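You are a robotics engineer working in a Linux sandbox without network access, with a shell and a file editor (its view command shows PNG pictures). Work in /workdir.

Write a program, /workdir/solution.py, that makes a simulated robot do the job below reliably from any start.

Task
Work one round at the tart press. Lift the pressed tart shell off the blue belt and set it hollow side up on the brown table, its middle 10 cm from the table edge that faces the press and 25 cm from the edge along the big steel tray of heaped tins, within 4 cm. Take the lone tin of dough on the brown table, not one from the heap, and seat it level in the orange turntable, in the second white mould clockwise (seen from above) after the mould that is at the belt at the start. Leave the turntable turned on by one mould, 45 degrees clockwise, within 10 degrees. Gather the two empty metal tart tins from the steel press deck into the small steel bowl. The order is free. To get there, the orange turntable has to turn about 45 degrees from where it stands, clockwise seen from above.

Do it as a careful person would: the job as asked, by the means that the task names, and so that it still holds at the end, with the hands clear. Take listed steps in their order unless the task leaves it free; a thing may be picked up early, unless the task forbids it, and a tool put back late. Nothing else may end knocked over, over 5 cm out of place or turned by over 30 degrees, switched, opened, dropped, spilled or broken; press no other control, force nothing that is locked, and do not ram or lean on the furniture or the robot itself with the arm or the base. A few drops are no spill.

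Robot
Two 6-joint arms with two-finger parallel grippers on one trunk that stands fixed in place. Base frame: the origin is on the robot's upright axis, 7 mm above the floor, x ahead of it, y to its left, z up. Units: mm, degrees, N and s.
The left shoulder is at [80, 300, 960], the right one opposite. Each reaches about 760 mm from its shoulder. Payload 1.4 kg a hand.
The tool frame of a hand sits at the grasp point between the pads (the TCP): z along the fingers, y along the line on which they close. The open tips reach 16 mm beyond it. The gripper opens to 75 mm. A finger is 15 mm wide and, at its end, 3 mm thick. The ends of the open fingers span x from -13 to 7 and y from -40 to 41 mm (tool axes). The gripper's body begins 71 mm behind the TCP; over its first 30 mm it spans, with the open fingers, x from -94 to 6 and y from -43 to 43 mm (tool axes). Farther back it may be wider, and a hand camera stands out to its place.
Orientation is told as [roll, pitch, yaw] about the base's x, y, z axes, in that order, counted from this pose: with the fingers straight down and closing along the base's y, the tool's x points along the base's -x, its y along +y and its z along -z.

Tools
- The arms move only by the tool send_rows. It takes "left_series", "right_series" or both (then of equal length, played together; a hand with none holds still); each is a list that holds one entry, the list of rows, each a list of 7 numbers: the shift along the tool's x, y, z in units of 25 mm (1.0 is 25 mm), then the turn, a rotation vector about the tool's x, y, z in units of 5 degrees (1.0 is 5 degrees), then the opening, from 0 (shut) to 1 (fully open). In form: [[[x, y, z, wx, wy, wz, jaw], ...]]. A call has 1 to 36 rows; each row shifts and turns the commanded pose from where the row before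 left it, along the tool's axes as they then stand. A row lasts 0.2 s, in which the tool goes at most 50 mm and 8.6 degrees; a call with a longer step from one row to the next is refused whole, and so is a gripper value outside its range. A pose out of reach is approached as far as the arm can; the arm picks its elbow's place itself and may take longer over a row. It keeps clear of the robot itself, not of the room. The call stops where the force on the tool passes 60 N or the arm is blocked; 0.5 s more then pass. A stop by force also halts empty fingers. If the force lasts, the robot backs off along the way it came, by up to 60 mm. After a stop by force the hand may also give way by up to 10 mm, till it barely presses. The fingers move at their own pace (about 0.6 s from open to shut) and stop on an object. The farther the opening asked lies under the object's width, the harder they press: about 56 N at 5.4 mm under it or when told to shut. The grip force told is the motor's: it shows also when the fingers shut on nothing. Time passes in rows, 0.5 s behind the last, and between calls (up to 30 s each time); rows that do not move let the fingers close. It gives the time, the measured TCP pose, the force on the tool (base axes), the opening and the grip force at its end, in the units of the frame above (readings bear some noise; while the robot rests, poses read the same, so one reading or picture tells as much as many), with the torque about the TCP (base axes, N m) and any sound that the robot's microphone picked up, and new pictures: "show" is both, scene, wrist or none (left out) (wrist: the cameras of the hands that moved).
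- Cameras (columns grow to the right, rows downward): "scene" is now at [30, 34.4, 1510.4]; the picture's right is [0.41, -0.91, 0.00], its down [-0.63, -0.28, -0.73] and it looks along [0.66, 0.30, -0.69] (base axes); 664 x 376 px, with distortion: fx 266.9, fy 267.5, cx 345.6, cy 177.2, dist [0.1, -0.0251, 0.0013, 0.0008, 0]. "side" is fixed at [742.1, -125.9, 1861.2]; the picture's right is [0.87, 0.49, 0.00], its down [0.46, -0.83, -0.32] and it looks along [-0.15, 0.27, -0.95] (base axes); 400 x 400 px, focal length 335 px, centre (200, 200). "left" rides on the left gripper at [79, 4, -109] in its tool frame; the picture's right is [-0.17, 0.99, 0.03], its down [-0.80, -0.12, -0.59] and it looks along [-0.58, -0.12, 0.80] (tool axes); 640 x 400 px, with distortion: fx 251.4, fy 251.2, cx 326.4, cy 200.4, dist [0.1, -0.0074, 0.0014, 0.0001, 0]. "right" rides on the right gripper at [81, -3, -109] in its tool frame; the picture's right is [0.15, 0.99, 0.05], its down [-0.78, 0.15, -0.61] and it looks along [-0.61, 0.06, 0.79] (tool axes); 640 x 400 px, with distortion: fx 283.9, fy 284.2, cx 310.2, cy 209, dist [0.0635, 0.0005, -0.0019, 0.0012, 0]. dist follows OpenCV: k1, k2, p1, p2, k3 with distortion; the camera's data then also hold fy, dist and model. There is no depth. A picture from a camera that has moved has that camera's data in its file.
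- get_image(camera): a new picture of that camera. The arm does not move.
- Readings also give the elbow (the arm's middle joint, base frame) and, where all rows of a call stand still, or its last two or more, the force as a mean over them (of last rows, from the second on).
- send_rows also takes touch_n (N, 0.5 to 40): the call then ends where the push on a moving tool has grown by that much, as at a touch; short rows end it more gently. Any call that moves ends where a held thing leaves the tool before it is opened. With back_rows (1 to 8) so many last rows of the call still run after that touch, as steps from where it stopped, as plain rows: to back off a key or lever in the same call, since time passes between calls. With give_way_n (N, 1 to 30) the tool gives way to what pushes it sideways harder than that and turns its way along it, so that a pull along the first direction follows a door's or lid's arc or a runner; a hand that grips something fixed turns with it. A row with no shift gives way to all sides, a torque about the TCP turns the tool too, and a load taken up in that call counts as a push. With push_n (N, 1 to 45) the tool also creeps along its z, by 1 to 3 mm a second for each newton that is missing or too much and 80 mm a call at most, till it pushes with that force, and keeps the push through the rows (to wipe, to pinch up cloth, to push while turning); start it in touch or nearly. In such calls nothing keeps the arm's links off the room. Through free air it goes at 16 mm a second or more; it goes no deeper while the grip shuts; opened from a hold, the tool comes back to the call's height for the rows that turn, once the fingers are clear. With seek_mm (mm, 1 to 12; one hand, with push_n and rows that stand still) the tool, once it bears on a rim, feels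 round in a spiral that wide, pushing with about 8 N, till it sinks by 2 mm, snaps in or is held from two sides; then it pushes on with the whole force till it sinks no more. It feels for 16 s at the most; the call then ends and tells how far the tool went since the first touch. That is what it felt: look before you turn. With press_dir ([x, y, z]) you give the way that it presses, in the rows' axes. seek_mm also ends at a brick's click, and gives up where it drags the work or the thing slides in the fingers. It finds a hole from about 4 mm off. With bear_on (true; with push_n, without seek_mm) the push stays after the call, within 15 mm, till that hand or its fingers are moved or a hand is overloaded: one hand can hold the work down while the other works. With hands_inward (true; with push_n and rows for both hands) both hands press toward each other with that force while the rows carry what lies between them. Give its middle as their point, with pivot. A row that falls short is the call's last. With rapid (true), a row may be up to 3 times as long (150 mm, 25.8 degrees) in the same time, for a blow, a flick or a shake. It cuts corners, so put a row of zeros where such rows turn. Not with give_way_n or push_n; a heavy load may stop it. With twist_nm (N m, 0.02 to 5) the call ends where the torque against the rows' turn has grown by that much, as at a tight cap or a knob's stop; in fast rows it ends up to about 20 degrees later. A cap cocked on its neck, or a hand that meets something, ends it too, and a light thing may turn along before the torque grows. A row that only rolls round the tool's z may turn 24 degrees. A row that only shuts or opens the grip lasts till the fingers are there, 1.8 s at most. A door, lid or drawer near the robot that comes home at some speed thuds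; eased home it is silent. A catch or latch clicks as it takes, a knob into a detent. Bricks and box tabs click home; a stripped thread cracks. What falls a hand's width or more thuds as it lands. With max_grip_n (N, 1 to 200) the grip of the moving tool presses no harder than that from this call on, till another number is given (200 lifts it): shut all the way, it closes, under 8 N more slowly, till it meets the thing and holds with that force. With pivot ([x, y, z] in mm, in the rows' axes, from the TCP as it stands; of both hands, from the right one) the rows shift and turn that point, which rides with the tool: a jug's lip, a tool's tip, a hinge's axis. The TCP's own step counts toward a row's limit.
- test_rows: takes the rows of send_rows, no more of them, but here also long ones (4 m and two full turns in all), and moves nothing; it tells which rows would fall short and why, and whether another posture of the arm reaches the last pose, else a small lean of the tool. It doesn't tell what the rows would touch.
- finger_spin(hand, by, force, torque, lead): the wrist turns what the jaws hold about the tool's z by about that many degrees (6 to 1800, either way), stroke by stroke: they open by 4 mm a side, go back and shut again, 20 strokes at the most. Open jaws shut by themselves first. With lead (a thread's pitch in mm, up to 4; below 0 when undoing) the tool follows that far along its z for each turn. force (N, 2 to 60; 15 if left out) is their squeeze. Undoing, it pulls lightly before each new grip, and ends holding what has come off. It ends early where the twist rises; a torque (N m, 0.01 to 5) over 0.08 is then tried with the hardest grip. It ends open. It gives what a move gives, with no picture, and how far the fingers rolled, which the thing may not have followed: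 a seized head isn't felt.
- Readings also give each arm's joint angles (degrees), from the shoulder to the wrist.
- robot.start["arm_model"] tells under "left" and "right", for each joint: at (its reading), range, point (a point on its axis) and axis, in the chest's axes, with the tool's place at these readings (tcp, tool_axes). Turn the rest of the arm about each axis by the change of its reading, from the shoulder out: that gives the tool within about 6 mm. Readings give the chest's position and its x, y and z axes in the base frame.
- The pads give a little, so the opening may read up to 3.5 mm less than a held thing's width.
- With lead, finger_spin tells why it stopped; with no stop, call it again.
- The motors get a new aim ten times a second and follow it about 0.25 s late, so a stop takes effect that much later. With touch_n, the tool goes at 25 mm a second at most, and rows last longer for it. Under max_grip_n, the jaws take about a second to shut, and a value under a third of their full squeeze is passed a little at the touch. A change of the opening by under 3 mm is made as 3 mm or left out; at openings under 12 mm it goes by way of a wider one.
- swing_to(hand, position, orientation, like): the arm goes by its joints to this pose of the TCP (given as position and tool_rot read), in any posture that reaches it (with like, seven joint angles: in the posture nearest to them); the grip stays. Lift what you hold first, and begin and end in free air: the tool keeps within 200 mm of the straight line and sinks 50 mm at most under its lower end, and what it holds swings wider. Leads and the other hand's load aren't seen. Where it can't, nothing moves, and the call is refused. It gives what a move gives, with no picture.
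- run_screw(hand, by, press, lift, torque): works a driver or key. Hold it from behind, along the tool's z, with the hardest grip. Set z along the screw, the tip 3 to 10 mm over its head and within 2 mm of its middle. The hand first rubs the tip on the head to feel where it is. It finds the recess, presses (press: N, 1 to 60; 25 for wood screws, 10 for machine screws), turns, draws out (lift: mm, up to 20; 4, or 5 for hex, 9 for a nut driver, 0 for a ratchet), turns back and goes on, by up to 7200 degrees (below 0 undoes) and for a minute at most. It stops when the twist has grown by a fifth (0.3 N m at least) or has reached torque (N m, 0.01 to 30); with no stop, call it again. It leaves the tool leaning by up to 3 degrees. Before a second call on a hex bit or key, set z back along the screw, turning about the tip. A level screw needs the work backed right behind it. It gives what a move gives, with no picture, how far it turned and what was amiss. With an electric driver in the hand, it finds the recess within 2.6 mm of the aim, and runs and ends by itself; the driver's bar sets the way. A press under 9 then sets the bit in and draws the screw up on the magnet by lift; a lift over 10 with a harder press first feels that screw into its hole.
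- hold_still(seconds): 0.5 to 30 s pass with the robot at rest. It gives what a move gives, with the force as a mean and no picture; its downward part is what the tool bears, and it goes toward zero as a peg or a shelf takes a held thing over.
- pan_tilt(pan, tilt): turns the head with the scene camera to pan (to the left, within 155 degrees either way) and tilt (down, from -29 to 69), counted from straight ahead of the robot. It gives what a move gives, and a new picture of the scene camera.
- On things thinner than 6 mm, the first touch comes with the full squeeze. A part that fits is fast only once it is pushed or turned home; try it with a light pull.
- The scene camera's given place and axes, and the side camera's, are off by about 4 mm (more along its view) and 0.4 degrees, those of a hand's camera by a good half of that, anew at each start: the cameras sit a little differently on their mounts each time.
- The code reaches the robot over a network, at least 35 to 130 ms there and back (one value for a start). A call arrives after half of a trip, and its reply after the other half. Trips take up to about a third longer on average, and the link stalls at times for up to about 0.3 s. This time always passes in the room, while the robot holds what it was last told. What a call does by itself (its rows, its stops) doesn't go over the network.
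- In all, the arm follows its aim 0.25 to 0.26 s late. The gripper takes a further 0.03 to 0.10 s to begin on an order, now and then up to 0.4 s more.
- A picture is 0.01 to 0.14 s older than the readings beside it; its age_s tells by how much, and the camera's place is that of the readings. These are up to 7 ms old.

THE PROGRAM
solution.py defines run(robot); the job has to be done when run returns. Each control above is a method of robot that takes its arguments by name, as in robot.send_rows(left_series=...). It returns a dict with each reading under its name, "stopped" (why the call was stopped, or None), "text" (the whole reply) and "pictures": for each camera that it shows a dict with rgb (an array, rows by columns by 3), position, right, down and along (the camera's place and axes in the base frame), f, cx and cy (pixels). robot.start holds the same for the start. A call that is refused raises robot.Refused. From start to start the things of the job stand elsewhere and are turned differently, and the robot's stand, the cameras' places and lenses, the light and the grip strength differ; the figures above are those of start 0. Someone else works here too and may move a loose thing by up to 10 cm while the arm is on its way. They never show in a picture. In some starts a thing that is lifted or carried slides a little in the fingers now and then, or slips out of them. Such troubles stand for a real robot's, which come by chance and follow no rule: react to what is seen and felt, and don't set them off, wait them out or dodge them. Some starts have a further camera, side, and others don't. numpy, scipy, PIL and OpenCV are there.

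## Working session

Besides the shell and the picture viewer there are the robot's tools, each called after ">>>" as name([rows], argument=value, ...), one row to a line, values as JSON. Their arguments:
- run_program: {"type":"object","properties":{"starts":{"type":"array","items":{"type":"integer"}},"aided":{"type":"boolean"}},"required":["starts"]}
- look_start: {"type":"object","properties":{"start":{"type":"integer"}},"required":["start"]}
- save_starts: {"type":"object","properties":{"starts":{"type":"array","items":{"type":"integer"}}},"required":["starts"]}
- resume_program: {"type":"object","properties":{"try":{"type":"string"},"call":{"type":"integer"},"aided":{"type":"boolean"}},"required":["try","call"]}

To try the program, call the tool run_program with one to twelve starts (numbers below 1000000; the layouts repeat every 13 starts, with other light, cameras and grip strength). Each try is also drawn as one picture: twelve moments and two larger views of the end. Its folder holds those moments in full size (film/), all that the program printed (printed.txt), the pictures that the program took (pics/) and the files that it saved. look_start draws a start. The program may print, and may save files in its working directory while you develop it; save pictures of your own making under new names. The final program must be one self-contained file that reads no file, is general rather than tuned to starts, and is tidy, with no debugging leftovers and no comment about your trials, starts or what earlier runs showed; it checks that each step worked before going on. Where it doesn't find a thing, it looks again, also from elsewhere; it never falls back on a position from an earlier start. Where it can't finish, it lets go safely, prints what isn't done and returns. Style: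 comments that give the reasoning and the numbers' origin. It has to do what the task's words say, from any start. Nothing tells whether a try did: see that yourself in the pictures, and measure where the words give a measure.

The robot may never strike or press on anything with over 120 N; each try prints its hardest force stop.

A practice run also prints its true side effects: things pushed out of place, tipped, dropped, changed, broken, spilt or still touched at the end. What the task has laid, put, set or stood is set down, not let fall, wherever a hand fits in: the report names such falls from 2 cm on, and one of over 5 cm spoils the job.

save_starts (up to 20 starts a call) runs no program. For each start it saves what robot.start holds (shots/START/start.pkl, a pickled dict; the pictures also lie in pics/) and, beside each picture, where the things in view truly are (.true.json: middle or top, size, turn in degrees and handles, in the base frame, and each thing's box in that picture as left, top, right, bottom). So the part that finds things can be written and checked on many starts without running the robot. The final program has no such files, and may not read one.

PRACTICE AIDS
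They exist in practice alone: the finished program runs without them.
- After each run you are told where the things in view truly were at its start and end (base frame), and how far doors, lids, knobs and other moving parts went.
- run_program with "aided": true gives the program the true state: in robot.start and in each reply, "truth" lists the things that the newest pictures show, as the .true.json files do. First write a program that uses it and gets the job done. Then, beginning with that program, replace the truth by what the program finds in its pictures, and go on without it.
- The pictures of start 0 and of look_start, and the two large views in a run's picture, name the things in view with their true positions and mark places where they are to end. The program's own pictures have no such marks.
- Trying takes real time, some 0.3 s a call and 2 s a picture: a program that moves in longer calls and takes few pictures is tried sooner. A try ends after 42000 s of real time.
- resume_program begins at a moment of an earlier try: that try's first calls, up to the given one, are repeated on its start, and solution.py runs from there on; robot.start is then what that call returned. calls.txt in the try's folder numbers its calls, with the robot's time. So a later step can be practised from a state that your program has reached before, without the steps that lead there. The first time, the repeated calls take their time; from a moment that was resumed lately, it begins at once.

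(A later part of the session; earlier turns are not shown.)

```bash
cd /workdir && ls && wc -l src/*.py && cat build.sh
```

```text
bench.py
build.sh
e1.py
e2.py
e3.py
e4.py
lay.py
lib0.py
mkbench.py
mon.py
old
pics
replay.py
runs
shots
solution.py
src
start0
summ.py
t1.py
t10.py
t11.py
t12.py
t13.py
t14.py
t15.py
t16.py
t2.py
t3.py
t4.py
t5.py
t6.py
t7.py
t8.py
t9.py
tmp
vis0.py
vis1.py
   55 src/dev.py
  118 src/p1_base.py
  232 src/p2_vision.py
  295 src/p3_arm.py
  166 src/p4_room.py
  269 src/p5_hand.py
  241 src/p6_round.py
 1376 total
#!/bin/sh
# build.sh [final]
cd /workdir
if [ "$1" = final ]; then cat src/p[1-6]_*.py > solution.py; else cat src/p[1-6]_*.py src/dev.py $1 > solution.py; fi
python3 -c "exec(open('solution.py').read())"
```

```bash
cd /workdir && cat src/p1_base.py src/p2_vision.py
```

```text
"""One round at the tart press.

The head camera maps the work place. The arms' readings are degrees off, so each
arm learns its own errors from the round things that its hand camera sees, and
looks again from close by before every grip and every release.

Units are mm, degrees and N. A pose is a 4 x 4 matrix in the base frame.
"""
from contextlib import contextmanager, suppress
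from dataclasses import dataclass
from functools import partial
from itertools import product

import cv2
import numpy as np
from scipy.ndimage import gaussian_filter, map_coordinates
from scipy.optimize import least_squares
from scipy.spatial.transform import Rotation

X, Y, Z = np.eye(3)


class Trouble(Exception):
    """A step did not work out; the text tells what was seen or felt."""


class Lost(Trouble):
    """A thing was not found from any side, so another try is of no use."""


# ---------------------------------------------------------------- geometry

def length(vectors):
    return np.linalg.norm(vectors, axis=-1)


def unit(vectors):
    return vectors / (length(vectors)[..., None] + 1e-12)


def dot(a, b):
    return np.sum(a * b, axis=-1)


def level(vectors):
    """The horizontal part."""
    return vectors * np.array([1.0, 1.0, 0.0])


def bearing(vectors):
    return np.degrees(np.arctan2(vectors[..., 1], vectors[..., 0]))


def angle_between(a, b):
    return np.degrees(np.arccos(np.clip(dot(unit(a), unit(b)), -1, 1)))


def wrap(degrees, period=360.0):
    return (degrees + period / 2) % period - period / 2


def turn(axis, degrees):
    """The rotation about a unit axis; an array of angles gives a stack of them."""
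    angle = np.radians(degrees)[..., None, None]
    cross = np.cross(np.eye(3), axis)
    return np.eye(3) + np.sin(angle) * cross + (1 - np.cos(angle)) * (cross @ cross)


def facing(normal):
    """The least rotation that takes z to the normal."""
    return turn(unit(np.cross(Z, normal) + 1e-9 * X), angle_between(Z, normal))


def pose(position, rotation=np.eye(3)):
    position = np.asarray(position, float)
    matrix = np.zeros(np.broadcast_shapes(position.shape[:-1], rotation.shape[:-2]) + (4, 4))
    matrix[..., :3, :3], matrix[..., :3, 3], matrix[..., 3, 3] = rotation, position, 1
    return matrix


def shifted(frame, shift):
    return pose(frame[..., :3, 3] + shift, frame[..., :3, :3])


def straight(start, end, count):
    """That many poses on the straight way from start to end, without start."""
    spin = Rotation.from_matrix(start[:3, :3].T @ end[:3, :3]).as_rotvec()
    shares = np.linspace(0, 1, count + 1)[1:, None]
    return pose(start[:3, 3] + shares * (end - start)[:3, 3],
                start[:3, :3] @ Rotation.from_rotvec(shares * spin).as_matrix())


def out_of(frame, points):
    """Points given in a frame (or in each of a stack of frames), in its parent's axes."""
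    origin = frame[..., None, :3, 3] if frame.ndim > 2 else frame[:3, 3]
    return np.asarray(points, float) @ np.swapaxes(frame[..., :3, :3], -1, -2) + origin


def into(frame, points):
    return (points - frame[:3, 3]) @ frame[:3, :3]


def circle(radius, count):
    return turn(Z, np.arange(count) * 360 / count) @ (radius * X)


FINGERS_DOWN = np.diag([-1.0, 1.0, -1.0])


def aim(azimuth, pitch, roll=0.0):
    """Tool axes with the fingers toward the azimuth, pitch below level; roll 0 has level jaws."""
    return turn(Z, azimuth) @ turn(Y, pitch - 90.0) @ FINGERS_DOWN @ turn(Z, roll)


def choices(*ranges):
    """All combinations of the ranges, as one array for each range."""
    return np.array(list(product(*ranges)), float).T


# ---------------------------------------------------------------- pictures

@dataclass(frozen=True)
class Line:
    """A circle that shows on a round thing, at some depth under its rim."""
    radius: float
    depth: float
    channel: str
    mark: str    # "bright", "dark" or "outline"


@dataclass(frozen=True)
class Kind:
    """A kind of round thing: a dish that narrows from its rim to its foot."""
    name: str
    radius: float
    foot: float
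    height: float
    pastry: bool
    vagueness: float    # the share by which its size in a picture varies with the light
    lines: tuple

    @property
    def outline(self):
        return np.r_[circle(self.radius, 20), circle(self.foot, 12) - self.height * Z]


# The sizes are the equipment's, as measured in calibrated hand pictures.
PIN = Kind("ejector pin", 14.0, 14.0, 0.0, False, 0.012, (Line(13.95, 0, "grey", "dark"),))
MOULD = Kind("mould", 49.0, 49.0, 31.0, False, 0.04, (Line(44.0, 0, "blue", "bright"),))
TIN = Kind("empty tin", 35.0, 21.0, 12.5, False, 0.045,
           (Line(33.2, 0, "grey", "bright"), Line(20.0, 11.0, "grey", "bright")))
DOUGH = Kind("tin of dough", 35.3, 21.0, 13.0, True, 0.02, (Line(33.6, 0, "blue", "bright"),))
BOWL = Kind("bowl", 50.5, 35.5, 60.5, False, 0.012, (Line(49.3, 0, "blue", "bright"),))
SHELL = Kind("tart shell", 35.2, 23.0, 13.5, True, 0.02, (Line(35.2, 0, "pastry", "outline"),))


@dataclass
class Sighting:
    """The middle of a rim, the way its hollow faces, and how well it showed (0 to 1)."""
    centre: np.ndarray
    normal: np.ndarray
    score: float

    @property
    def frame(self):
        return pose(self.centre, facing(self.normal))


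# A rim in full view scores 0.7 to 0.95, a half hidden one over 0.5, chance circles up to 0.58.
SURE, LIKELY = 0.64, 0.5


class Picture:
    """A picture with its camera's pose and lens."""

    def __init__(self, data, place=None):
        self.place = given_place(data) if place is None else place
        self.focal = np.array([data["f"], data.get("fy", data["f"])])
        self.middle = np.array([data["cx"], data["cy"]])
        self.distortion = data.get("dist", np.zeros(5))
        # Logarithms make edges and hues independent of the exposure; the 12
        # grey levels added keep the grain in dark parts from counting.
        smooth = gaussian_filter(np.asarray(data["rgb"], np.float32), (0.6, 0.6, 0))
        red, green, blue = np.moveaxis(np.log(smooth + 12), -1, 0)
        self.channels = {"grey": (red + green + blue) / 3, "blue": blue,
                         "redness": red - green, "yellowness": green - blue,
                         "pastry": np.maximum(smooth[..., 1] - smooth[..., 2], 0) / 60}
        self.hidden = np.zeros(red.shape, np.uint8)

    @property
    def eye(self):
        return self.place[:3, 3]

    def pixels(self, points):
        x, y, depth = np.moveaxis(into(self.place, points), -1, 0)
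        x, y = x / np.maximum(depth, 1e-3), y / np.maximum(depth, 1e-3)
        k1, k2, p1, p2, k3 = self.distortion
        r2 = np.minimum(x * x + y * y, 3)    # the polynomial folds back outside the picture
        gain = 1 + r2 * (k1 + r2 * (k2 + r2 * k3)) + 2 * np.clip(p1 * y + p2 * x, -0.1, 0.1)
        return np.stack([x * gain + p2 * r2, y * gain + p1 * r2], -1) * self.focal + self.middle

    def at_height(self, point, height):
        """Where the line of sight through a point has that height."""
        return self.eye + (point - self.eye) * (height - self.eye[2]) / (point - self.eye)[2]

    def values(self, channel, pixels):
        return map_coordinates(self.channels[channel], [pixels[..., 1], pixels[..., 0]],
                               order=1, mode="nearest")

    def colour(self, channel, points):
        return self.values(channel, self.pixels(points))

    def shows(self, points):
        pixels = self.pixels(points)
        inner = np.clip(pixels, 3, np.array(self.hidden.shape[::-1]) - 4)
        column, row = np.moveaxis(np.round(inner).astype(int), -1, 0)
        return (pixels == inner).all(-1) & (self.hidden[row, column] == 0)

    def hide(self, corners):
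        """Leave out what lies behind a convex body."""
        outline = np.clip(self.pixels(corners), -5000, 5000).astype(np.int32)
        cv2.fillConvexPoly(self.hidden, cv2.convexHull(outline), 1)

    def snap(self, pixels, normals, reach, channel, mark):
        """Slide each pixel along its normal to the strongest mark; gives places and strengths."""
        tries = pixels[:, None] + normals[:, None] * np.arange(-reach, reach + 0.1, 0.25)[:, None]

        def contrast(way):
            def at(offset):
                return self.values(channel, tries + offset * way[:, None])

            if mark == "outline":
                return at(-0.7) - at(0.7)
            return (2 * at(0) - at(-1.5) - at(1.5)) * (1 if mark == "bright" else -1)

        # Specks and lines that cross have as much contrast lengthwise, and drop out.
        strength = contrast(normals) - np.abs(contrast(across(normals)))
        return tries[np.arange(len(pixels)), strength.argmax(1)], strength.max(1)

    def rings(self, kind, near, reach, normal, count):
        """The likeliest places for the kind's rim within reach of a point, in the plane through it.

        The picture is laid onto the plane of each line, where that is a circle.
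        The score is 1 when edges run along it all round, 0 on plain or random ground.
        """
        frame, step = pose(near, facing(normal)), kind.radius / 28
        grid = plane_grid(reach + 1.2 * kind.radius, step)
        spokes = plane_grid(33, 1) @ [1, 1j, 0]
        scores, weight = 0, 0
        for line in kind.lines:
            points = out_of(frame, grid - line.depth * Z)
            flat = self.colour(line.channel, points)
            seen = cv2.erode(self.shows(points).astype(np.uint8), np.ones((3, 3)))
            slope = gaussian_filter(flat, 1, order=(0, 1)) + 1j * gaussian_filter(flat, 1, order=(1, 0))
            # Squaring drops the edges' sign; slopes under 1.5 % a step are mostly grain.
            edges = seen * slope ** 2 / (np.abs(slope) ** 2 + 0.015 ** 2)
            band = np.exp(-((np.abs(spokes) - line.radius / step) / 1.5) ** 2 / 2)
            band *= self.unmasked(kind, line, frame, line.radius * unit(plane_grid(33, 1)) - line.depth * Z)
            kernel = band * np.exp(2j * np.angle(spokes))
            scores += cv2.filter2D(edges.real, -1, kernel.real) + cv2.filter2D(edges.imag, -1, kernel.imag)
            weight += band.sum()
        scores *= (length(grid) <= reach) / weight
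        found = []
        for _ in range(count):
            best = grid.reshape(-1, 3)[scores.argmax()]
            found.append(Sighting(out_of(frame, best), normal, scores.max()))
            scores *= length(grid - best) > kind.radius / 4
        return found

    def unmasked(self, kind, line, frame, points):
        """Which of a line's points, given in the dish's frame, show through its opening."""
        eye = into(frame, self.eye)
        crossing = eye + (points - eye) * eye[2] / (eye[2] + line.depth)
        return (line.depth == 0) | (length(crossing) < kind.radius - 4)

    def refine(self, kind, rough, lean):
        """Fit a dish's place and lean to its lines; the score is the share of them that is found."""
        circles = np.array([circle(line.radius, 72) - line.depth * Z for line in kind.lines])

        def frame(fit):
            return pose(fit[:3], facing(rough.normal) @ turn(X, fit[3]) @ turn(Y, fit[4]))

        def trace(line, points, reach):
            pixels = self.pixels(out_of(frame(fit), points))
            normals = across(unit(np.roll(pixels, -1, 0) - np.roll(pixels, 1, 0)))
            normals *= np.sign(np.sum(normals * (pixels - pixels.mean(0))))
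            marks, strength = self.snap(pixels, normals, reach, line.channel, line.mark)
            in_view = self.shows(out_of(frame(fit), points)) & self.unmasked(kind, line, frame(fit), points)
            return marks, normals, in_view, in_view & (strength > 0.03)

        def misses(trial):
            pixels = dot(self.pixels(out_of(frame(trial), circles[found])) - marks[found], normals[found])
            return np.r_[pixels / 0.7, 3 * trial[3:] / lean]

        fit = np.r_[rough.centre, 0, 0]
        for reach in (5, 3, 2, 1):
            marks, normals, in_view, found = map(np.array, zip(*[
                trace(line, points, reach) for line, points in zip(kind.lines, circles)]))
            if found.sum() < 12 or reach == 1:
                break
            fit = least_squares(misses, fit, loss="cauchy", ftol=1e-3).x
        return Sighting(fit[:3], frame(fit)[:3, 2], found.sum() / max(in_view.sum(), 54))

    def find(self, kind, near, reach, least=SURE, normal=Z, lean=3.0):
        """The kind's dishes within reach of a point, the best first."""
        found = []
        for rough in self.rings(kind, near, reach, normal, count=3 + int(reach / 20)):
            if rough.score < least - 0.2:
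                break
            fine = self.refine(kind, rough, lean)
            fine.score = (rough.score + fine.score) / 2
            # A rim's size tells its distance to some percent; much more off is another circle.
            fits = abs(length(fine.centre - self.eye) / length(rough.centre - self.eye) - 1) < 0.15
            if fine.score > least and fits and self.holds_pastry(kind, fine) == kind.pastry:
                found.append(fine)
        return distinct(found, kind.radius)

    def weigh(self, kind, sighting, expected, doubt):
        """Move a sighting along its line of sight to the weighted mean of seen and expected distance."""
        seen, ray = length(sighting.centre - self.eye), unit(sighting.centre - self.eye)
        share = 1 / (1 + (doubt / (kind.vagueness * seen)) ** 2)
        sighting.centre = sighting.centre + share * dot(expected - sighting.centre, ray) * ray

    def holds_pastry(self, kind, sighting):
        disc = np.concatenate([circle(share * kind.radius, 16) for share in (0.2, 0.4, 0.6)])
        return np.median(self.colour("yellowness", out_of(sighting.frame, disc))) > 0.35


def distinct(sightings, apart):
    """The sightings by falling score, less those that repeat a better one."""
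    ranked = sorted(sightings, key=lambda sighting: -sighting.score)
    return [one for rank, one in enumerate(ranked)
            if all(length(one.centre - better.centre) > apart for better in ranked[:rank])]


def across(directions):
    """Picture directions turned by a quarter."""
    return directions[..., ::-1] * [1, -1]


def given_place(data):
    axes = np.array([data["right"], data["down"], data["along"]]).T
    return pose(data["position"], Rotation.from_matrix(axes).as_matrix())


def plane_grid(half, step):
    """A square of points in the plane z = 0, rows along y."""
    ticks = step * np.arange(-int(half / step), int(half / step) + 1)
    x, y = np.meshgrid(ticks, ticks)
    return np.stack([x, y, 0 * x], -1).astype(float)
```

```bash
cd /workdir && cat src/p3_arm.py
```

```text
# ---------------------------------------------------------------- the arm

OPEN = 75.0
TIP = np.array([-1.0, 0.0, 16.0])    # midway between the finger ends, in the tool frame


class Chain:
    """An arm's kinematics as the readings have them.

    The angles used here are: azimuth, shoulder from upright, elbow from straight,
    wrist pitch from straight, wrist swing to the left, and roll.
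    """
    # The arm model's ranges in these angles, less 3 degrees. The elbow stays bent,
    # since rows fall short at the least error when the arm is straight.
    LOW = np.array([-145.0, -85.0, 14.0, -71.0, -85.0, -115.0])
    HIGH = np.array([145.0, 115.0, 158.0, 98.0, 85.0, 115.0])

    def __init__(self, model, chest):
        point, axis = np.array(model["point"]) + chest, np.array(model["axis"])
        wrist = point[5] + axis[5] * dot(point[6] - point[5], axis[5])
        self.base = np.array([point[0, 0], point[0, 1], point[1, 2]])
        self.links = length(np.diff([self.base, point[1], point[3], point[4], wrist], axis=0))
        self.tool = np.array(model["tool_axes"]) @ (np.array(model["tcp"]) + chest - wrist)

    def forward(self, joints):
        angles = np.moveaxis(joints, -1, 0)
        axes = turn(Z, angles[0])
        place = self.base + self.links[0] * axes[..., 0]
        for link in (1, 2, 3):
            axes = axes @ turn(Y, angles[link])
            place = place + self.links[link] * axes[..., 2]
        axes = axes @ turn(X, -angles[4]) @ turn(Z, angles[5])
        return pose(place + axes @ self.tool, axes)

    def inverse(self, tool):
        """The angles for a pose, elbow up; toward a pose out of reach the arm is all but straight."""
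        neck, upper, fore, knuckle = self.links
        fingers, back = tool[..., :3, 2], tool[..., :3, 0]
        wrist = tool[..., :3, 3] - tool[..., :3, :3] @ self.tool - self.base
        ahead = unit(level(wrist))
        swing = np.arcsin(np.clip(dot(fingers, np.cross(Z, ahead)), -1, 1))
        pitch = np.arctan2(dot(fingers, ahead), fingers[..., 2]) % (2 * np.pi)
        far = dot(wrist, ahead) - neck - knuckle * np.sin(pitch)
        high = wrist[..., 2] - knuckle * np.cos(pitch)
        elbow = np.arccos(np.clip((far ** 2 + high ** 2 - upper ** 2 - fore ** 2)
                                  / (2 * upper * fore), -1, 0.978))
        shoulder = np.arctan2(far, high) - np.arctan2(fore * np.sin(elbow),
                                                      upper + fore * np.cos(elbow))
        unrolled = ahead * np.cos(pitch)[..., None] - Z * np.sin(pitch)[..., None]
        roll = np.arctan2(dot(np.cross(unrolled, back), fingers), dot(unrolled, back))
        angles = [np.radians(bearing(wrist)), shoulder, elbow, pitch - shoulder - elbow, swing, roll]
        return np.degrees(np.stack(angles, -1))


class Calibration:
    """Where the hand truly is for given readings, fitted to all that its camera has seen.

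    The unknowns are an offset and a gain for each joint, the wrist's droop under
    the gripper's weight, a shift that also takes up the head camera's error, and
    how far each rim truly lies beside the place where it was first believed to be.
    """
    # The spreads follow from the stated 2 to 6 degrees at the hand. Its own
    # weight bends the arm down by a degree or two and some millimetres.
    SPREAD = np.r_[1.0, 1.5, 1.5, 2.5, 2.5, 3.0, [0.015] * 6, 1.0, 8.0, 8.0, 8.0]
    USUAL = np.r_[np.zeros(12), 1.5, 0.0, 0.0, -5.0]
    MID_POSTURE = np.array([0.0, 45.0, 50.0, 60.0, 0.0, 0.0])

    def __init__(self, chain):
        self.chain = chain
        self.errors = self.USUAL.copy()
        self.landmarks = {}
        self.sightings = []

    def deflection(self, joints, errors):
        angles = errors[:6] + errors[6:12] * (joints - self.MID_POSTURE)
        angles[..., 3] += errors[12] * np.sin(np.radians(joints[..., 1:4].sum(-1)))
        return angles

    def tool(self, joints, errors=None):
        errors = self.errors if errors is None else errors
        return shifted(self.chain.forward(joints + self.deflection(joints, errors)), errors[13:])

    def joints(self, tool):
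        true = self.chain.inverse(shifted(tool, -self.errors[13:]))
        joints = true
        for _ in range(3):
            joints = true - self.deflection(joints, self.errors)
        return joints

    def add(self, joints, eye, seen, spot):
        """Note where a resting rim was seen from a posture, by the calibration so far."""
        number = self.landmarks.setdefault(spot, (len(self.landmarks), spot.centre, spot.doubt))[0]
        distance, ray = length(seen - eye), unit(seen - eye)
        along = np.outer(ray, ray)
        # The direction is good to a pixel and the millimetre of play in the joints.
        weight = (np.eye(3) - along) / (1 + distance / 400) + along / (1 + spot.kind.vagueness * distance)
        self.sightings.append((joints, np.r_[into(self.tool(joints), seen), 1], number, weight))

    def fit(self):
        joints, seen, numbers, weights = map(np.array, zip(*self.sightings))
        _, believed, doubts = map(np.array, zip(*self.landmarks.values()))
        count = len(self.errors)

        def misses(unknowns):
            places = believed + doubts[:, None] * unknowns[count:].reshape(-1, 2) @ [X, Y]
            tools = self.tool(joints, self.USUAL + self.SPREAD * unknowns[:count])
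            miss = np.einsum("nij,nj->ni", tools, seen)[:, :3] - places[numbers]
            return np.r_[np.einsum("nij,nj->ni", weights, miss).ravel(), unknowns]

        start = np.r_[(self.errors - self.USUAL) / self.SPREAD, np.zeros(2 * len(doubts))]
        best = least_squares(misses, start, loss="soft_l1", f_scale=1.5, ftol=1e-5).x
        self.errors = self.USUAL + self.SPREAD * best[:count]


def finger_corners(opening, side):
    """A finger's wedge in the tool frame, as the pictures show it: four corners at each of three levels."""
    sections = ((16, -8, 7, 3), (-12, -26, 7, 7), (-65, -94, 7, 28))    # z, x from, x to, thickness
    return np.array([[(x, side * (opening / 2 + y), z) for x in (low, high) for y in (0, thick)]
                     for z, low, high, thick in sections], float)


class Arm:
    """One arm, commanded in true poses."""
    # Friction lets each joint rest about this far short of its command (from the readings).
    FRICTION = np.array([0.2, 0.75, 0.3, 0.35, 0.38, 0.3])

    def __init__(self, robot, side):
        self.robot, self.side = robot, side
        start = robot.start
        self.chain = Chain(start["arm_model"][side], np.array(start["chest position"]))
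        self.calibration = Calibration(self.chain)
        self.read(start)
        camera = start["pictures"][side]
        self.given_mount = np.linalg.inv(self.reading) @ given_place(camera)
        self.mount = self.given_mount
        self.finger_pictures = []
        self.command = self.joints
        self.command_known = False
        self.opening = min(self.width, OPEN)

    # What the arm knows

    def read(self, reply):
        angles = Rotation.from_euler("xyz", reply[self.side + "_tool_rot"], degrees=True)
        self.reading = pose(reply[self.side + "_position"], angles.as_matrix() @ FINGERS_DOWN)
        self.joints = self.chain.inverse(self.reading)
        self.width = reply[self.side + "_grip_width"]
        self.reply = reply

    @property
    def tool(self):
        return self.calibration.tool(self.joints)

    def azimuth(self, points):
        return bearing(points - self.chain.base)

    def strain(self, tools):
        """A cost for poses near the joints' limits, infinite for those that leave no room to correct.

        Under 45 degrees at the elbow the arm's height scatters by millimetres,
        and at 24 degrees it can reach only 7 mm farther.
        """
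        joints = self.calibration.joints(tools)
        free = ((joints > Chain.LOW + 3) & (joints < Chain.HIGH - 3)).all(-1) & (joints[..., 2] > 24)
        return np.where(free, np.maximum(45 - joints[..., 2], 0) / 7, np.inf)

    def outline(self, opening):
        """Points over the fingers, the gripper's body and the camera, in the tool frame."""
        parts = []
        for side in (1, -1):
            end, neck, root = finger_corners(opening, side)
            parts += [*np.linspace(end, neck, 8), *np.linspace(neck, root, 12)[1:]]
        parts.append(choices((-94, -44, 6), (-50, 0, 50), (-71, -100)).T)
        parts += [circle(40, 8) + [-44, 0, z] for z in (-130, -170)]
        # The camera is a cube of some 26 mm behind its lens.
        parts.append(out_of(self.mount, choices((-13, 13), (-13, 13), (-24, 2)).T))
        return np.concatenate(parts)

    # Looking

    def look(self):
        data = self.robot.get_image(camera=self.side)["pictures"][self.side]
        if self.width > OPEN - 1 and len(self.finger_pictures) < 5:
            self.finger_pictures.append(Picture(data, self.given_mount))
            self.fit_mount()
        self.joints = self.chain.inverse(given_place(data) @ np.linalg.inv(self.given_mount))
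        tool = self.tool
        picture = Picture(data, tool @ self.mount)
        for side in (1, -1):
            picture.hide(out_of(tool, finger_corners(self.width, side).reshape(-1, 3)))
        picture.hide(out_of(tool, choices((-95, 9), (-70, 70), (-110, -64)).T))
        picture.hidden = cv2.dilate(picture.hidden, np.ones((7, 7)))
        return picture

    def fit_mount(self):
        """Find the camera's place on the hand, given only to 2 or 3 mm, from the open fingers' outline."""
        # The outline of a finger from its root round the tip, from the pad's plane;
        # it is the mean over many cameras, whose own errors cancel.
        corners = np.array([[6, 19.2, -42], [6, 6.9, -12.5], [6, 2.7, 11],
                            [0, 0, 18], [-14, 0, 8.1], [-26, 0, -10.2]]) + Y * OPEN / 2
        lens = self.finger_pictures[0]
        points, inward = [], []
        for side, first in product((1, -1), (0, 1, 3, 4)):
            ends = corners[first:first + 2] * [1, side, 1]
            points += list(np.linspace(*ends, 10)[1:-1])
            inward += [side * across(unit(np.diff(lens.pixels(ends), axis=0)[0]))] * 8
        points, inward = np.array(points), np.array(inward)
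        shifts = plane_grid(6, 0.5).reshape(-1, 3) @ self.given_mount[:3, :3].T
        pixels = lens.pixels(points - shifts[:, None])
        contrast = sum(np.clip(picture.values("grey", pixels - 1.5 * inward)
                               - picture.values("grey", pixels + 1.5 * inward), -0.3, 0.3)
                       for picture in self.finger_pictures)
        shift = shifts[contrast.sum(1).argmax()]
        for reach in (3, 2):
            marks, strength = map(np.array, zip(*[
                picture.snap(lens.pixels(points - shift), inward, reach, "grey", "outline")
                for picture in self.finger_pictures]))
            shift = least_squares(
                lambda s: np.r_[2 * dot(lens.pixels(points - s) - marks, inward)[strength > 0.06], s],
                shift, loss="soft_l1").x
        self.mount = shifted(self.given_mount, shift)

    # Moving

    def send(self, rows, **options):
        """Play rows of shift and turn; a stop or a row that falls short is trouble."""
        rows = [[*map(float, row), self.opening / OPEN] for row in rows]
        for first in range(0, len(rows), 36):
            reply = self.robot.send_rows(**{self.side + "_series": [rows[first:first + 36]]}, **options)
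            self.read(reply)
            if reply["stopped"] or "out of reach" in reply["text"]:
                self.command, self.command_known = self.joints, False
                raise Trouble(f"the {self.side} arm stopped: {reply['stopped'] or 'out of reach'}")

    def anchor(self):
        """Rows are relative, and a stop leaves the command unknown; a swing on the spot sets it anew."""
        if self.command_known:
            return
        here, reply = self.joints, self.reply
        with suppress(self.robot.Refused):    # the readings then stand for it, good to a degree
            self.read(self.robot.swing_to(hand=self.side, position=reply[self.side + "_position"],
                                          orientation=reply[self.side + "_tool_rot"],
                                          like=reply[self.side + "_joint angles"]))
            self.command, self.command_known = here, True

    def follow(self, postures, speed):
        """Go through postures at a speed in mm/s.

        The rows are laid out by the joints, so all lie within reach, and they
        start and end slowly, so that the soft arm does not swing past its aim.
        """
        corners = np.vstack([self.command, np.clip(postures, Chain.LOW, Chain.HIGH)])
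        way = np.concatenate([np.linspace(a, b, 20) for a, b in zip(corners, corners[1:])])
        steps = self.rows_along(way)
        rows_needed = np.maximum(25 * length(steps[:, :3]) / (0.2 * speed), 5 * length(steps[:, 3:]) / 8)
        progress = np.r_[0, np.cumsum(rows_needed)]
        pace = np.r_[0.5, np.ones(int(progress[-1])), 0.6, 0.25]
        stops = np.r_[0, np.cumsum(pace)] / pace.sum() * progress[-1]
        path = np.stack([np.interp(stops, progress, angles) for angles in way.T], -1)
        self.command = corners[-1]
        self.send(self.rows_along(path))

    def rows_along(self, postures):
        tools = self.chain.forward(postures)
        steps = np.linalg.inv(tools[:-1]) @ tools[1:]
        return np.c_[steps[:, :3, 3] / 25, Rotation.from_matrix(steps[:, :3, :3]).as_rotvec(degrees=True) / 5]

    def slide(self, tool, speed=60.0):
        """Go to a pose along a straight line."""
        line = self.calibration.joints(straight(self.tool, tool, 8))
        # A joint that has to move is led by most of its friction.
        moves = np.diff(np.vstack([self.joints, line]), axis=0) * len(line)
        self.follow(line + 0.8 * np.clip(moves, -self.FRICTION, self.FRICTION), speed)

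    def settle(self, tool, tolerance=1.8, tries=4):
        """Nudge the command until the fingertips have got to the pose."""
        goal = self.calibration.joints(tool)
        for _ in range(tries):
            if length(out_of(self.tool, TIP) - out_of(tool, TIP)) < tolerance:
                break
            miss, lag = goal - self.joints, self.command - self.joints
            # A joint that is short keeps the lead it has shown to need, but not so much
            # that it would press on anything. One that is there is left at ease.
            lead = np.sign(miss) * np.clip(lag * np.sign(miss), 0.7 * self.FRICTION, 2 * self.FRICTION)
            self.follow([np.where(np.abs(miss) > 0.2 * self.FRICTION, goal + lead, goal + lag / 2)], 40.0)

    def set_jaws(self, opening, force=None):
        """Open or shut the fingers, and wait for them: a limited grip takes over a second."""
        self.opening = opening
        if force is None:
            self.send(np.zeros((3, 6)))
        else:
            self.send(np.zeros((8, 6)), max_grip_n=force)
```

```bash
cd /workdir && cat src/p4_room.py
```

```text
# ---------------------------------------------------------------- the work place

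# The press's build in its own frame: the origin is on the turntable's axis at the
# level of deck and table, x runs along the belt and y away from the operator.
# Measured in pictures from several sides; boxes are x from, to, y from, to, top.
DECK = (-260, 282, -224, 85, 0)
TABLE = (369, 900, -440, 85, 0)
BELT = (195, 540, -52, 85, 77.5)    # its top at x = 0; it falls by BELT_SLOPE
BELT_SLOPE = 0.05
BELT_END = (560, 900, -50, 85, 30)  # where shells of earlier rounds lie
FITTINGS = (
    (195, 275, -67, -50, 60),       # guide bar before the belt
    (300, 560, -88, -50, 35),       # the belt's knob and foot
    BELT_END,
    (30, 110, 10, 85, 100),         # sweep arm
    (-260, 900, 85, 700, 900),      # column, guard, cylinder, controls and trays behind
    (320, 1100, -1000, -445, 100),  # the tray of heaped tins
)
PLATE_RADIUS, PLATE_TOP = 186.0, 39.0
MOULD_CIRCLE, MOULD_FLOOR, MOULD_TOP = 135.0, 57.5, 70.0
BOWL_FLOOR = 4.5


@dataclass(eq=False)
class Spot:
    """Where a dish rests: its rim's middle, and the doubt of that sideways (infinite: to be sought)."""
    kind: Kind
    centre: np.ndarray
    doubt: float


class Room:
    """The map of the work place, made from a head picture."""

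    def __init__(self, picture):
        axis, mould_bearing = self.find_turntable(picture)
        corner, heading = self.find_table(picture, pose(axis, turn(Z, self.find_belt(picture, axis))))
        self.frame = pose(axis, turn(Z, heading))
        self.axis, self.level = axis, axis[2]
        self.shell_goal = corner + turn(Z, heading) @ [100.0, 250.0, SHELL.height]
        # Two moulds clockwise from the one that lies nearest to the belt's direction.
        self.first_bearing = heading + wrap(mould_bearing - heading, 45) - 90
        self.set_turn(0.0, doubt=1.0)
        self.things = {}
        self.tins_in_bowl = 0

    @staticmethod
    def find_turntable(picture):
        """The foot of its axis and the bearing of a mould; the moulds' spacing gives the height."""
        floor_plan = plane_grid(1200, 8) + 850 * Z    # any bench height will do to begin with
        orange = (picture.shows(floor_plan) & (picture.colour("redness", floor_plan) > 0.28)
                  & (picture.colour("yellowness", floor_plan) > 0.85))
        near = floor_plan.reshape(-1, 3)[gaussian_filter(orange.astype(float), 12).argmax()] + 20 * Z
        moulds = [mould.centre for mould in picture.find(MOULD, near, 240)]
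        if len(moulds) < 4:
            raise Trouble("the turntable is not in view")

        def spokes(fit):
            return np.array([picture.at_height(mould, fit[2]) for mould in moulds]) - fit

        fit = least_squares(lambda f: length(spokes(f)) - MOULD_CIRCLE, near, loss="soft_l1")
        true = np.abs(fit.fun) < 4
        if true.sum() < 4:
            raise Trouble("the moulds seen do not form the turntable's circle")
        phase = np.angle(np.exp(8j * np.radians(bearing(spokes(fit.x)[true]))).sum(), deg=True) / 8
        return fit.x - MOULD_TOP * Z, phase

    @staticmethod
    def find_belt(picture, axis):
        """The belt's direction, to a degree or two; its middle lies 2.7 degrees to the left of that."""
        around = plane_grid(600, 5)
        points = axis + around + 58 * Z
        blue = picture.shows(points) & (picture.colour("yellowness", points) < -0.4) & (length(around) < 600)
        if blue.sum() * 5 ** 2 < 15000:    # under half of its area
            raise Trouble("the belt is not in view")
        return bearing(around[blue].mean(0)) - 2.7

    @staticmethod
    def find_table(picture, frame):
        """The corner between the edge that faces the press and the edge along the tray, and its heading."""
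        # Seen from the robot, the brown ends at the board's lower edges, 11 mm under its top.
        edges = np.r_[np.linspace(20 * Y, 320 * Y, 30), np.linspace(20 * X, 320 * X, 30)] - 11 * Z
        outward = np.repeat([-X, -Y], 30, axis=0)

        def pixels(fit, points):
            return picture.pixels(out_of(frame @ pose([*fit[:2], 0], turn(Z, fit[2])), points))

        fit = np.array([TABLE[0], TABLE[2], 0.0])
        for reach in (16, 4):
            normals = across(unit(pixels(fit, edges + np.cross(Z, outward)) - pixels(fit, edges)))
            normals *= np.sign(dot(normals, pixels(fit, edges + outward) - pixels(fit, edges)))[:, None]
            marks, strength = picture.snap(pixels(fit, edges), normals, reach, "redness", "outline")
            best = least_squares(lambda f: dot(pixels(f, edges) - marks, normals), fit, loss="soft_l1")
            fit = best.x
        if ((np.abs(best.fun) < 1.5) & (strength > 0.04)).reshape(2, -1).mean(1).min() < 0.5:
            raise Trouble("the table's edges are not in view")
        return out_of(frame, [*fit[:2], 0]), bearing(frame[:3, 0]) + fit[2]

    def set_turn(self, turned, doubt):
        """Note how far clockwise the turntable has gone; the mould for the tin comes first."""
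        self.turned = turned
        self.moulds = out_of(pose(self.axis + MOULD_TOP * Z, turn(Z, self.first_bearing - turned)),
                             circle(MOULD_CIRCLE, 8))
        self.pins = [Spot(PIN, mould + (MOULD_FLOOR - MOULD_TOP) * Z, doubt) for mould in self.moulds]

    def within(self, box, points, margin=0.0):
        x, y, _ = np.moveaxis(into(self.frame, points), -1, 0)
        return (x > box[0] - margin) & (x < box[1] + margin) & (y > box[2] - margin) & (y < box[3] + margin)

    def ground(self, points, margin=0.0):
        """The height of the furniture under points, all of it widened by a margin."""
        tops = np.where(self.within(BELT, points, margin),
                        BELT[4] - BELT_SLOPE * into(self.frame, points)[..., 0], -self.level)
        for box in (DECK, TABLE, *FITTINGS):
            tops = np.where(self.within(box, points, margin), np.maximum(tops, box[4]), tops)
        spokes = level(points - self.axis)
        aside = wrap(bearing(spokes) - self.first_bearing + self.turned, 45)
        off_mould = np.abs(length(spokes) * np.exp(1j * np.radians(aside)) - MOULD_CIRCLE)
        recess = np.interp(off_mould + margin, (23, 37), (MOULD_FLOOR, MOULD_TOP))
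        turntable = np.where(off_mould < MOULD.radius + margin, recess, PLATE_TOP)
        return self.level + np.where(length(spokes) < PLATE_RADIUS + margin, np.maximum(tops, turntable), tops)

    def headroom(self, points, margin, ignore=None):
        """How high points are over the furniture and over the things that stand on it."""
        tops = self.ground(points, margin)
        for spot in self.things.values():
            if spot is not ignore and np.isfinite(spot.doubt):
                kind, rim = spot.kind, spot.centre[2]
                floor = self.level + BOWL_FLOOR + TIN.height * self.tins_in_bowl if kind is BOWL else rim
                off = length(level(points - spot.centre))
                dish = np.interp(off + margin, (kind.foot - 2, kind.radius - 2), (floor, rim))
                tops = np.where(off < kind.radius + margin, np.maximum(tops, dish), tops)
        return points[..., 2] - tops

    def may_rest(self, kind, point):
        """Whether a thing of this round can lie there, rather than one that only looks like it."""
        if length(level(point - self.axis)) < PLATE_RADIUS:
            return kind is DOUGH
        places = (DECK, TABLE, BELT) if kind is SHELL else (DECK, TABLE)
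        return any(self.within(box, point) for box in places) and not self.within(BELT_END, point)

    def search(self, picture, kind, near, reach):
        """The resting dishes of a kind around a point; where one is expected, less of it need show."""
        if reach < kind.radius:
            heights, least = [near[2]], LIKELY
        else:
            heights, least = self.level + kind.height + np.array([0, 37, 62] if kind.pastry else [0]), SURE
        found = []
        for height in heights:
            for one in picture.find(kind, level(near) + height * Z, reach, least):
                rests = self.ground(picture.at_height(one.centre, height)) + kind.height
                # The camera's height is known to 2 mm, which tells the distance the better the steeper it looks.
                picture.weigh(kind, one, picture.at_height(one.centre, rests), 2 / unit(picture.eye - one.centre)[2])
                if abs(rests - height) < 14 and self.may_rest(kind, one.centre):
                    found.append(one)
        return distinct(found, kind.radius)

    def note(self, name, kind, centre, doubt):
        """Enter where a thing rests; if it has not moved, it stays the same landmark."""
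        centre = level(centre) + (max(self.ground(centre), self.level) + kind.height) * Z
        known = self.things.get(name)
        if known and np.isfinite(known.doubt + doubt) and length(centre - known.centre) < 10:
            known.centre = centre
        else:
            self.things[name] = Spot(kind, centre, doubt)
```

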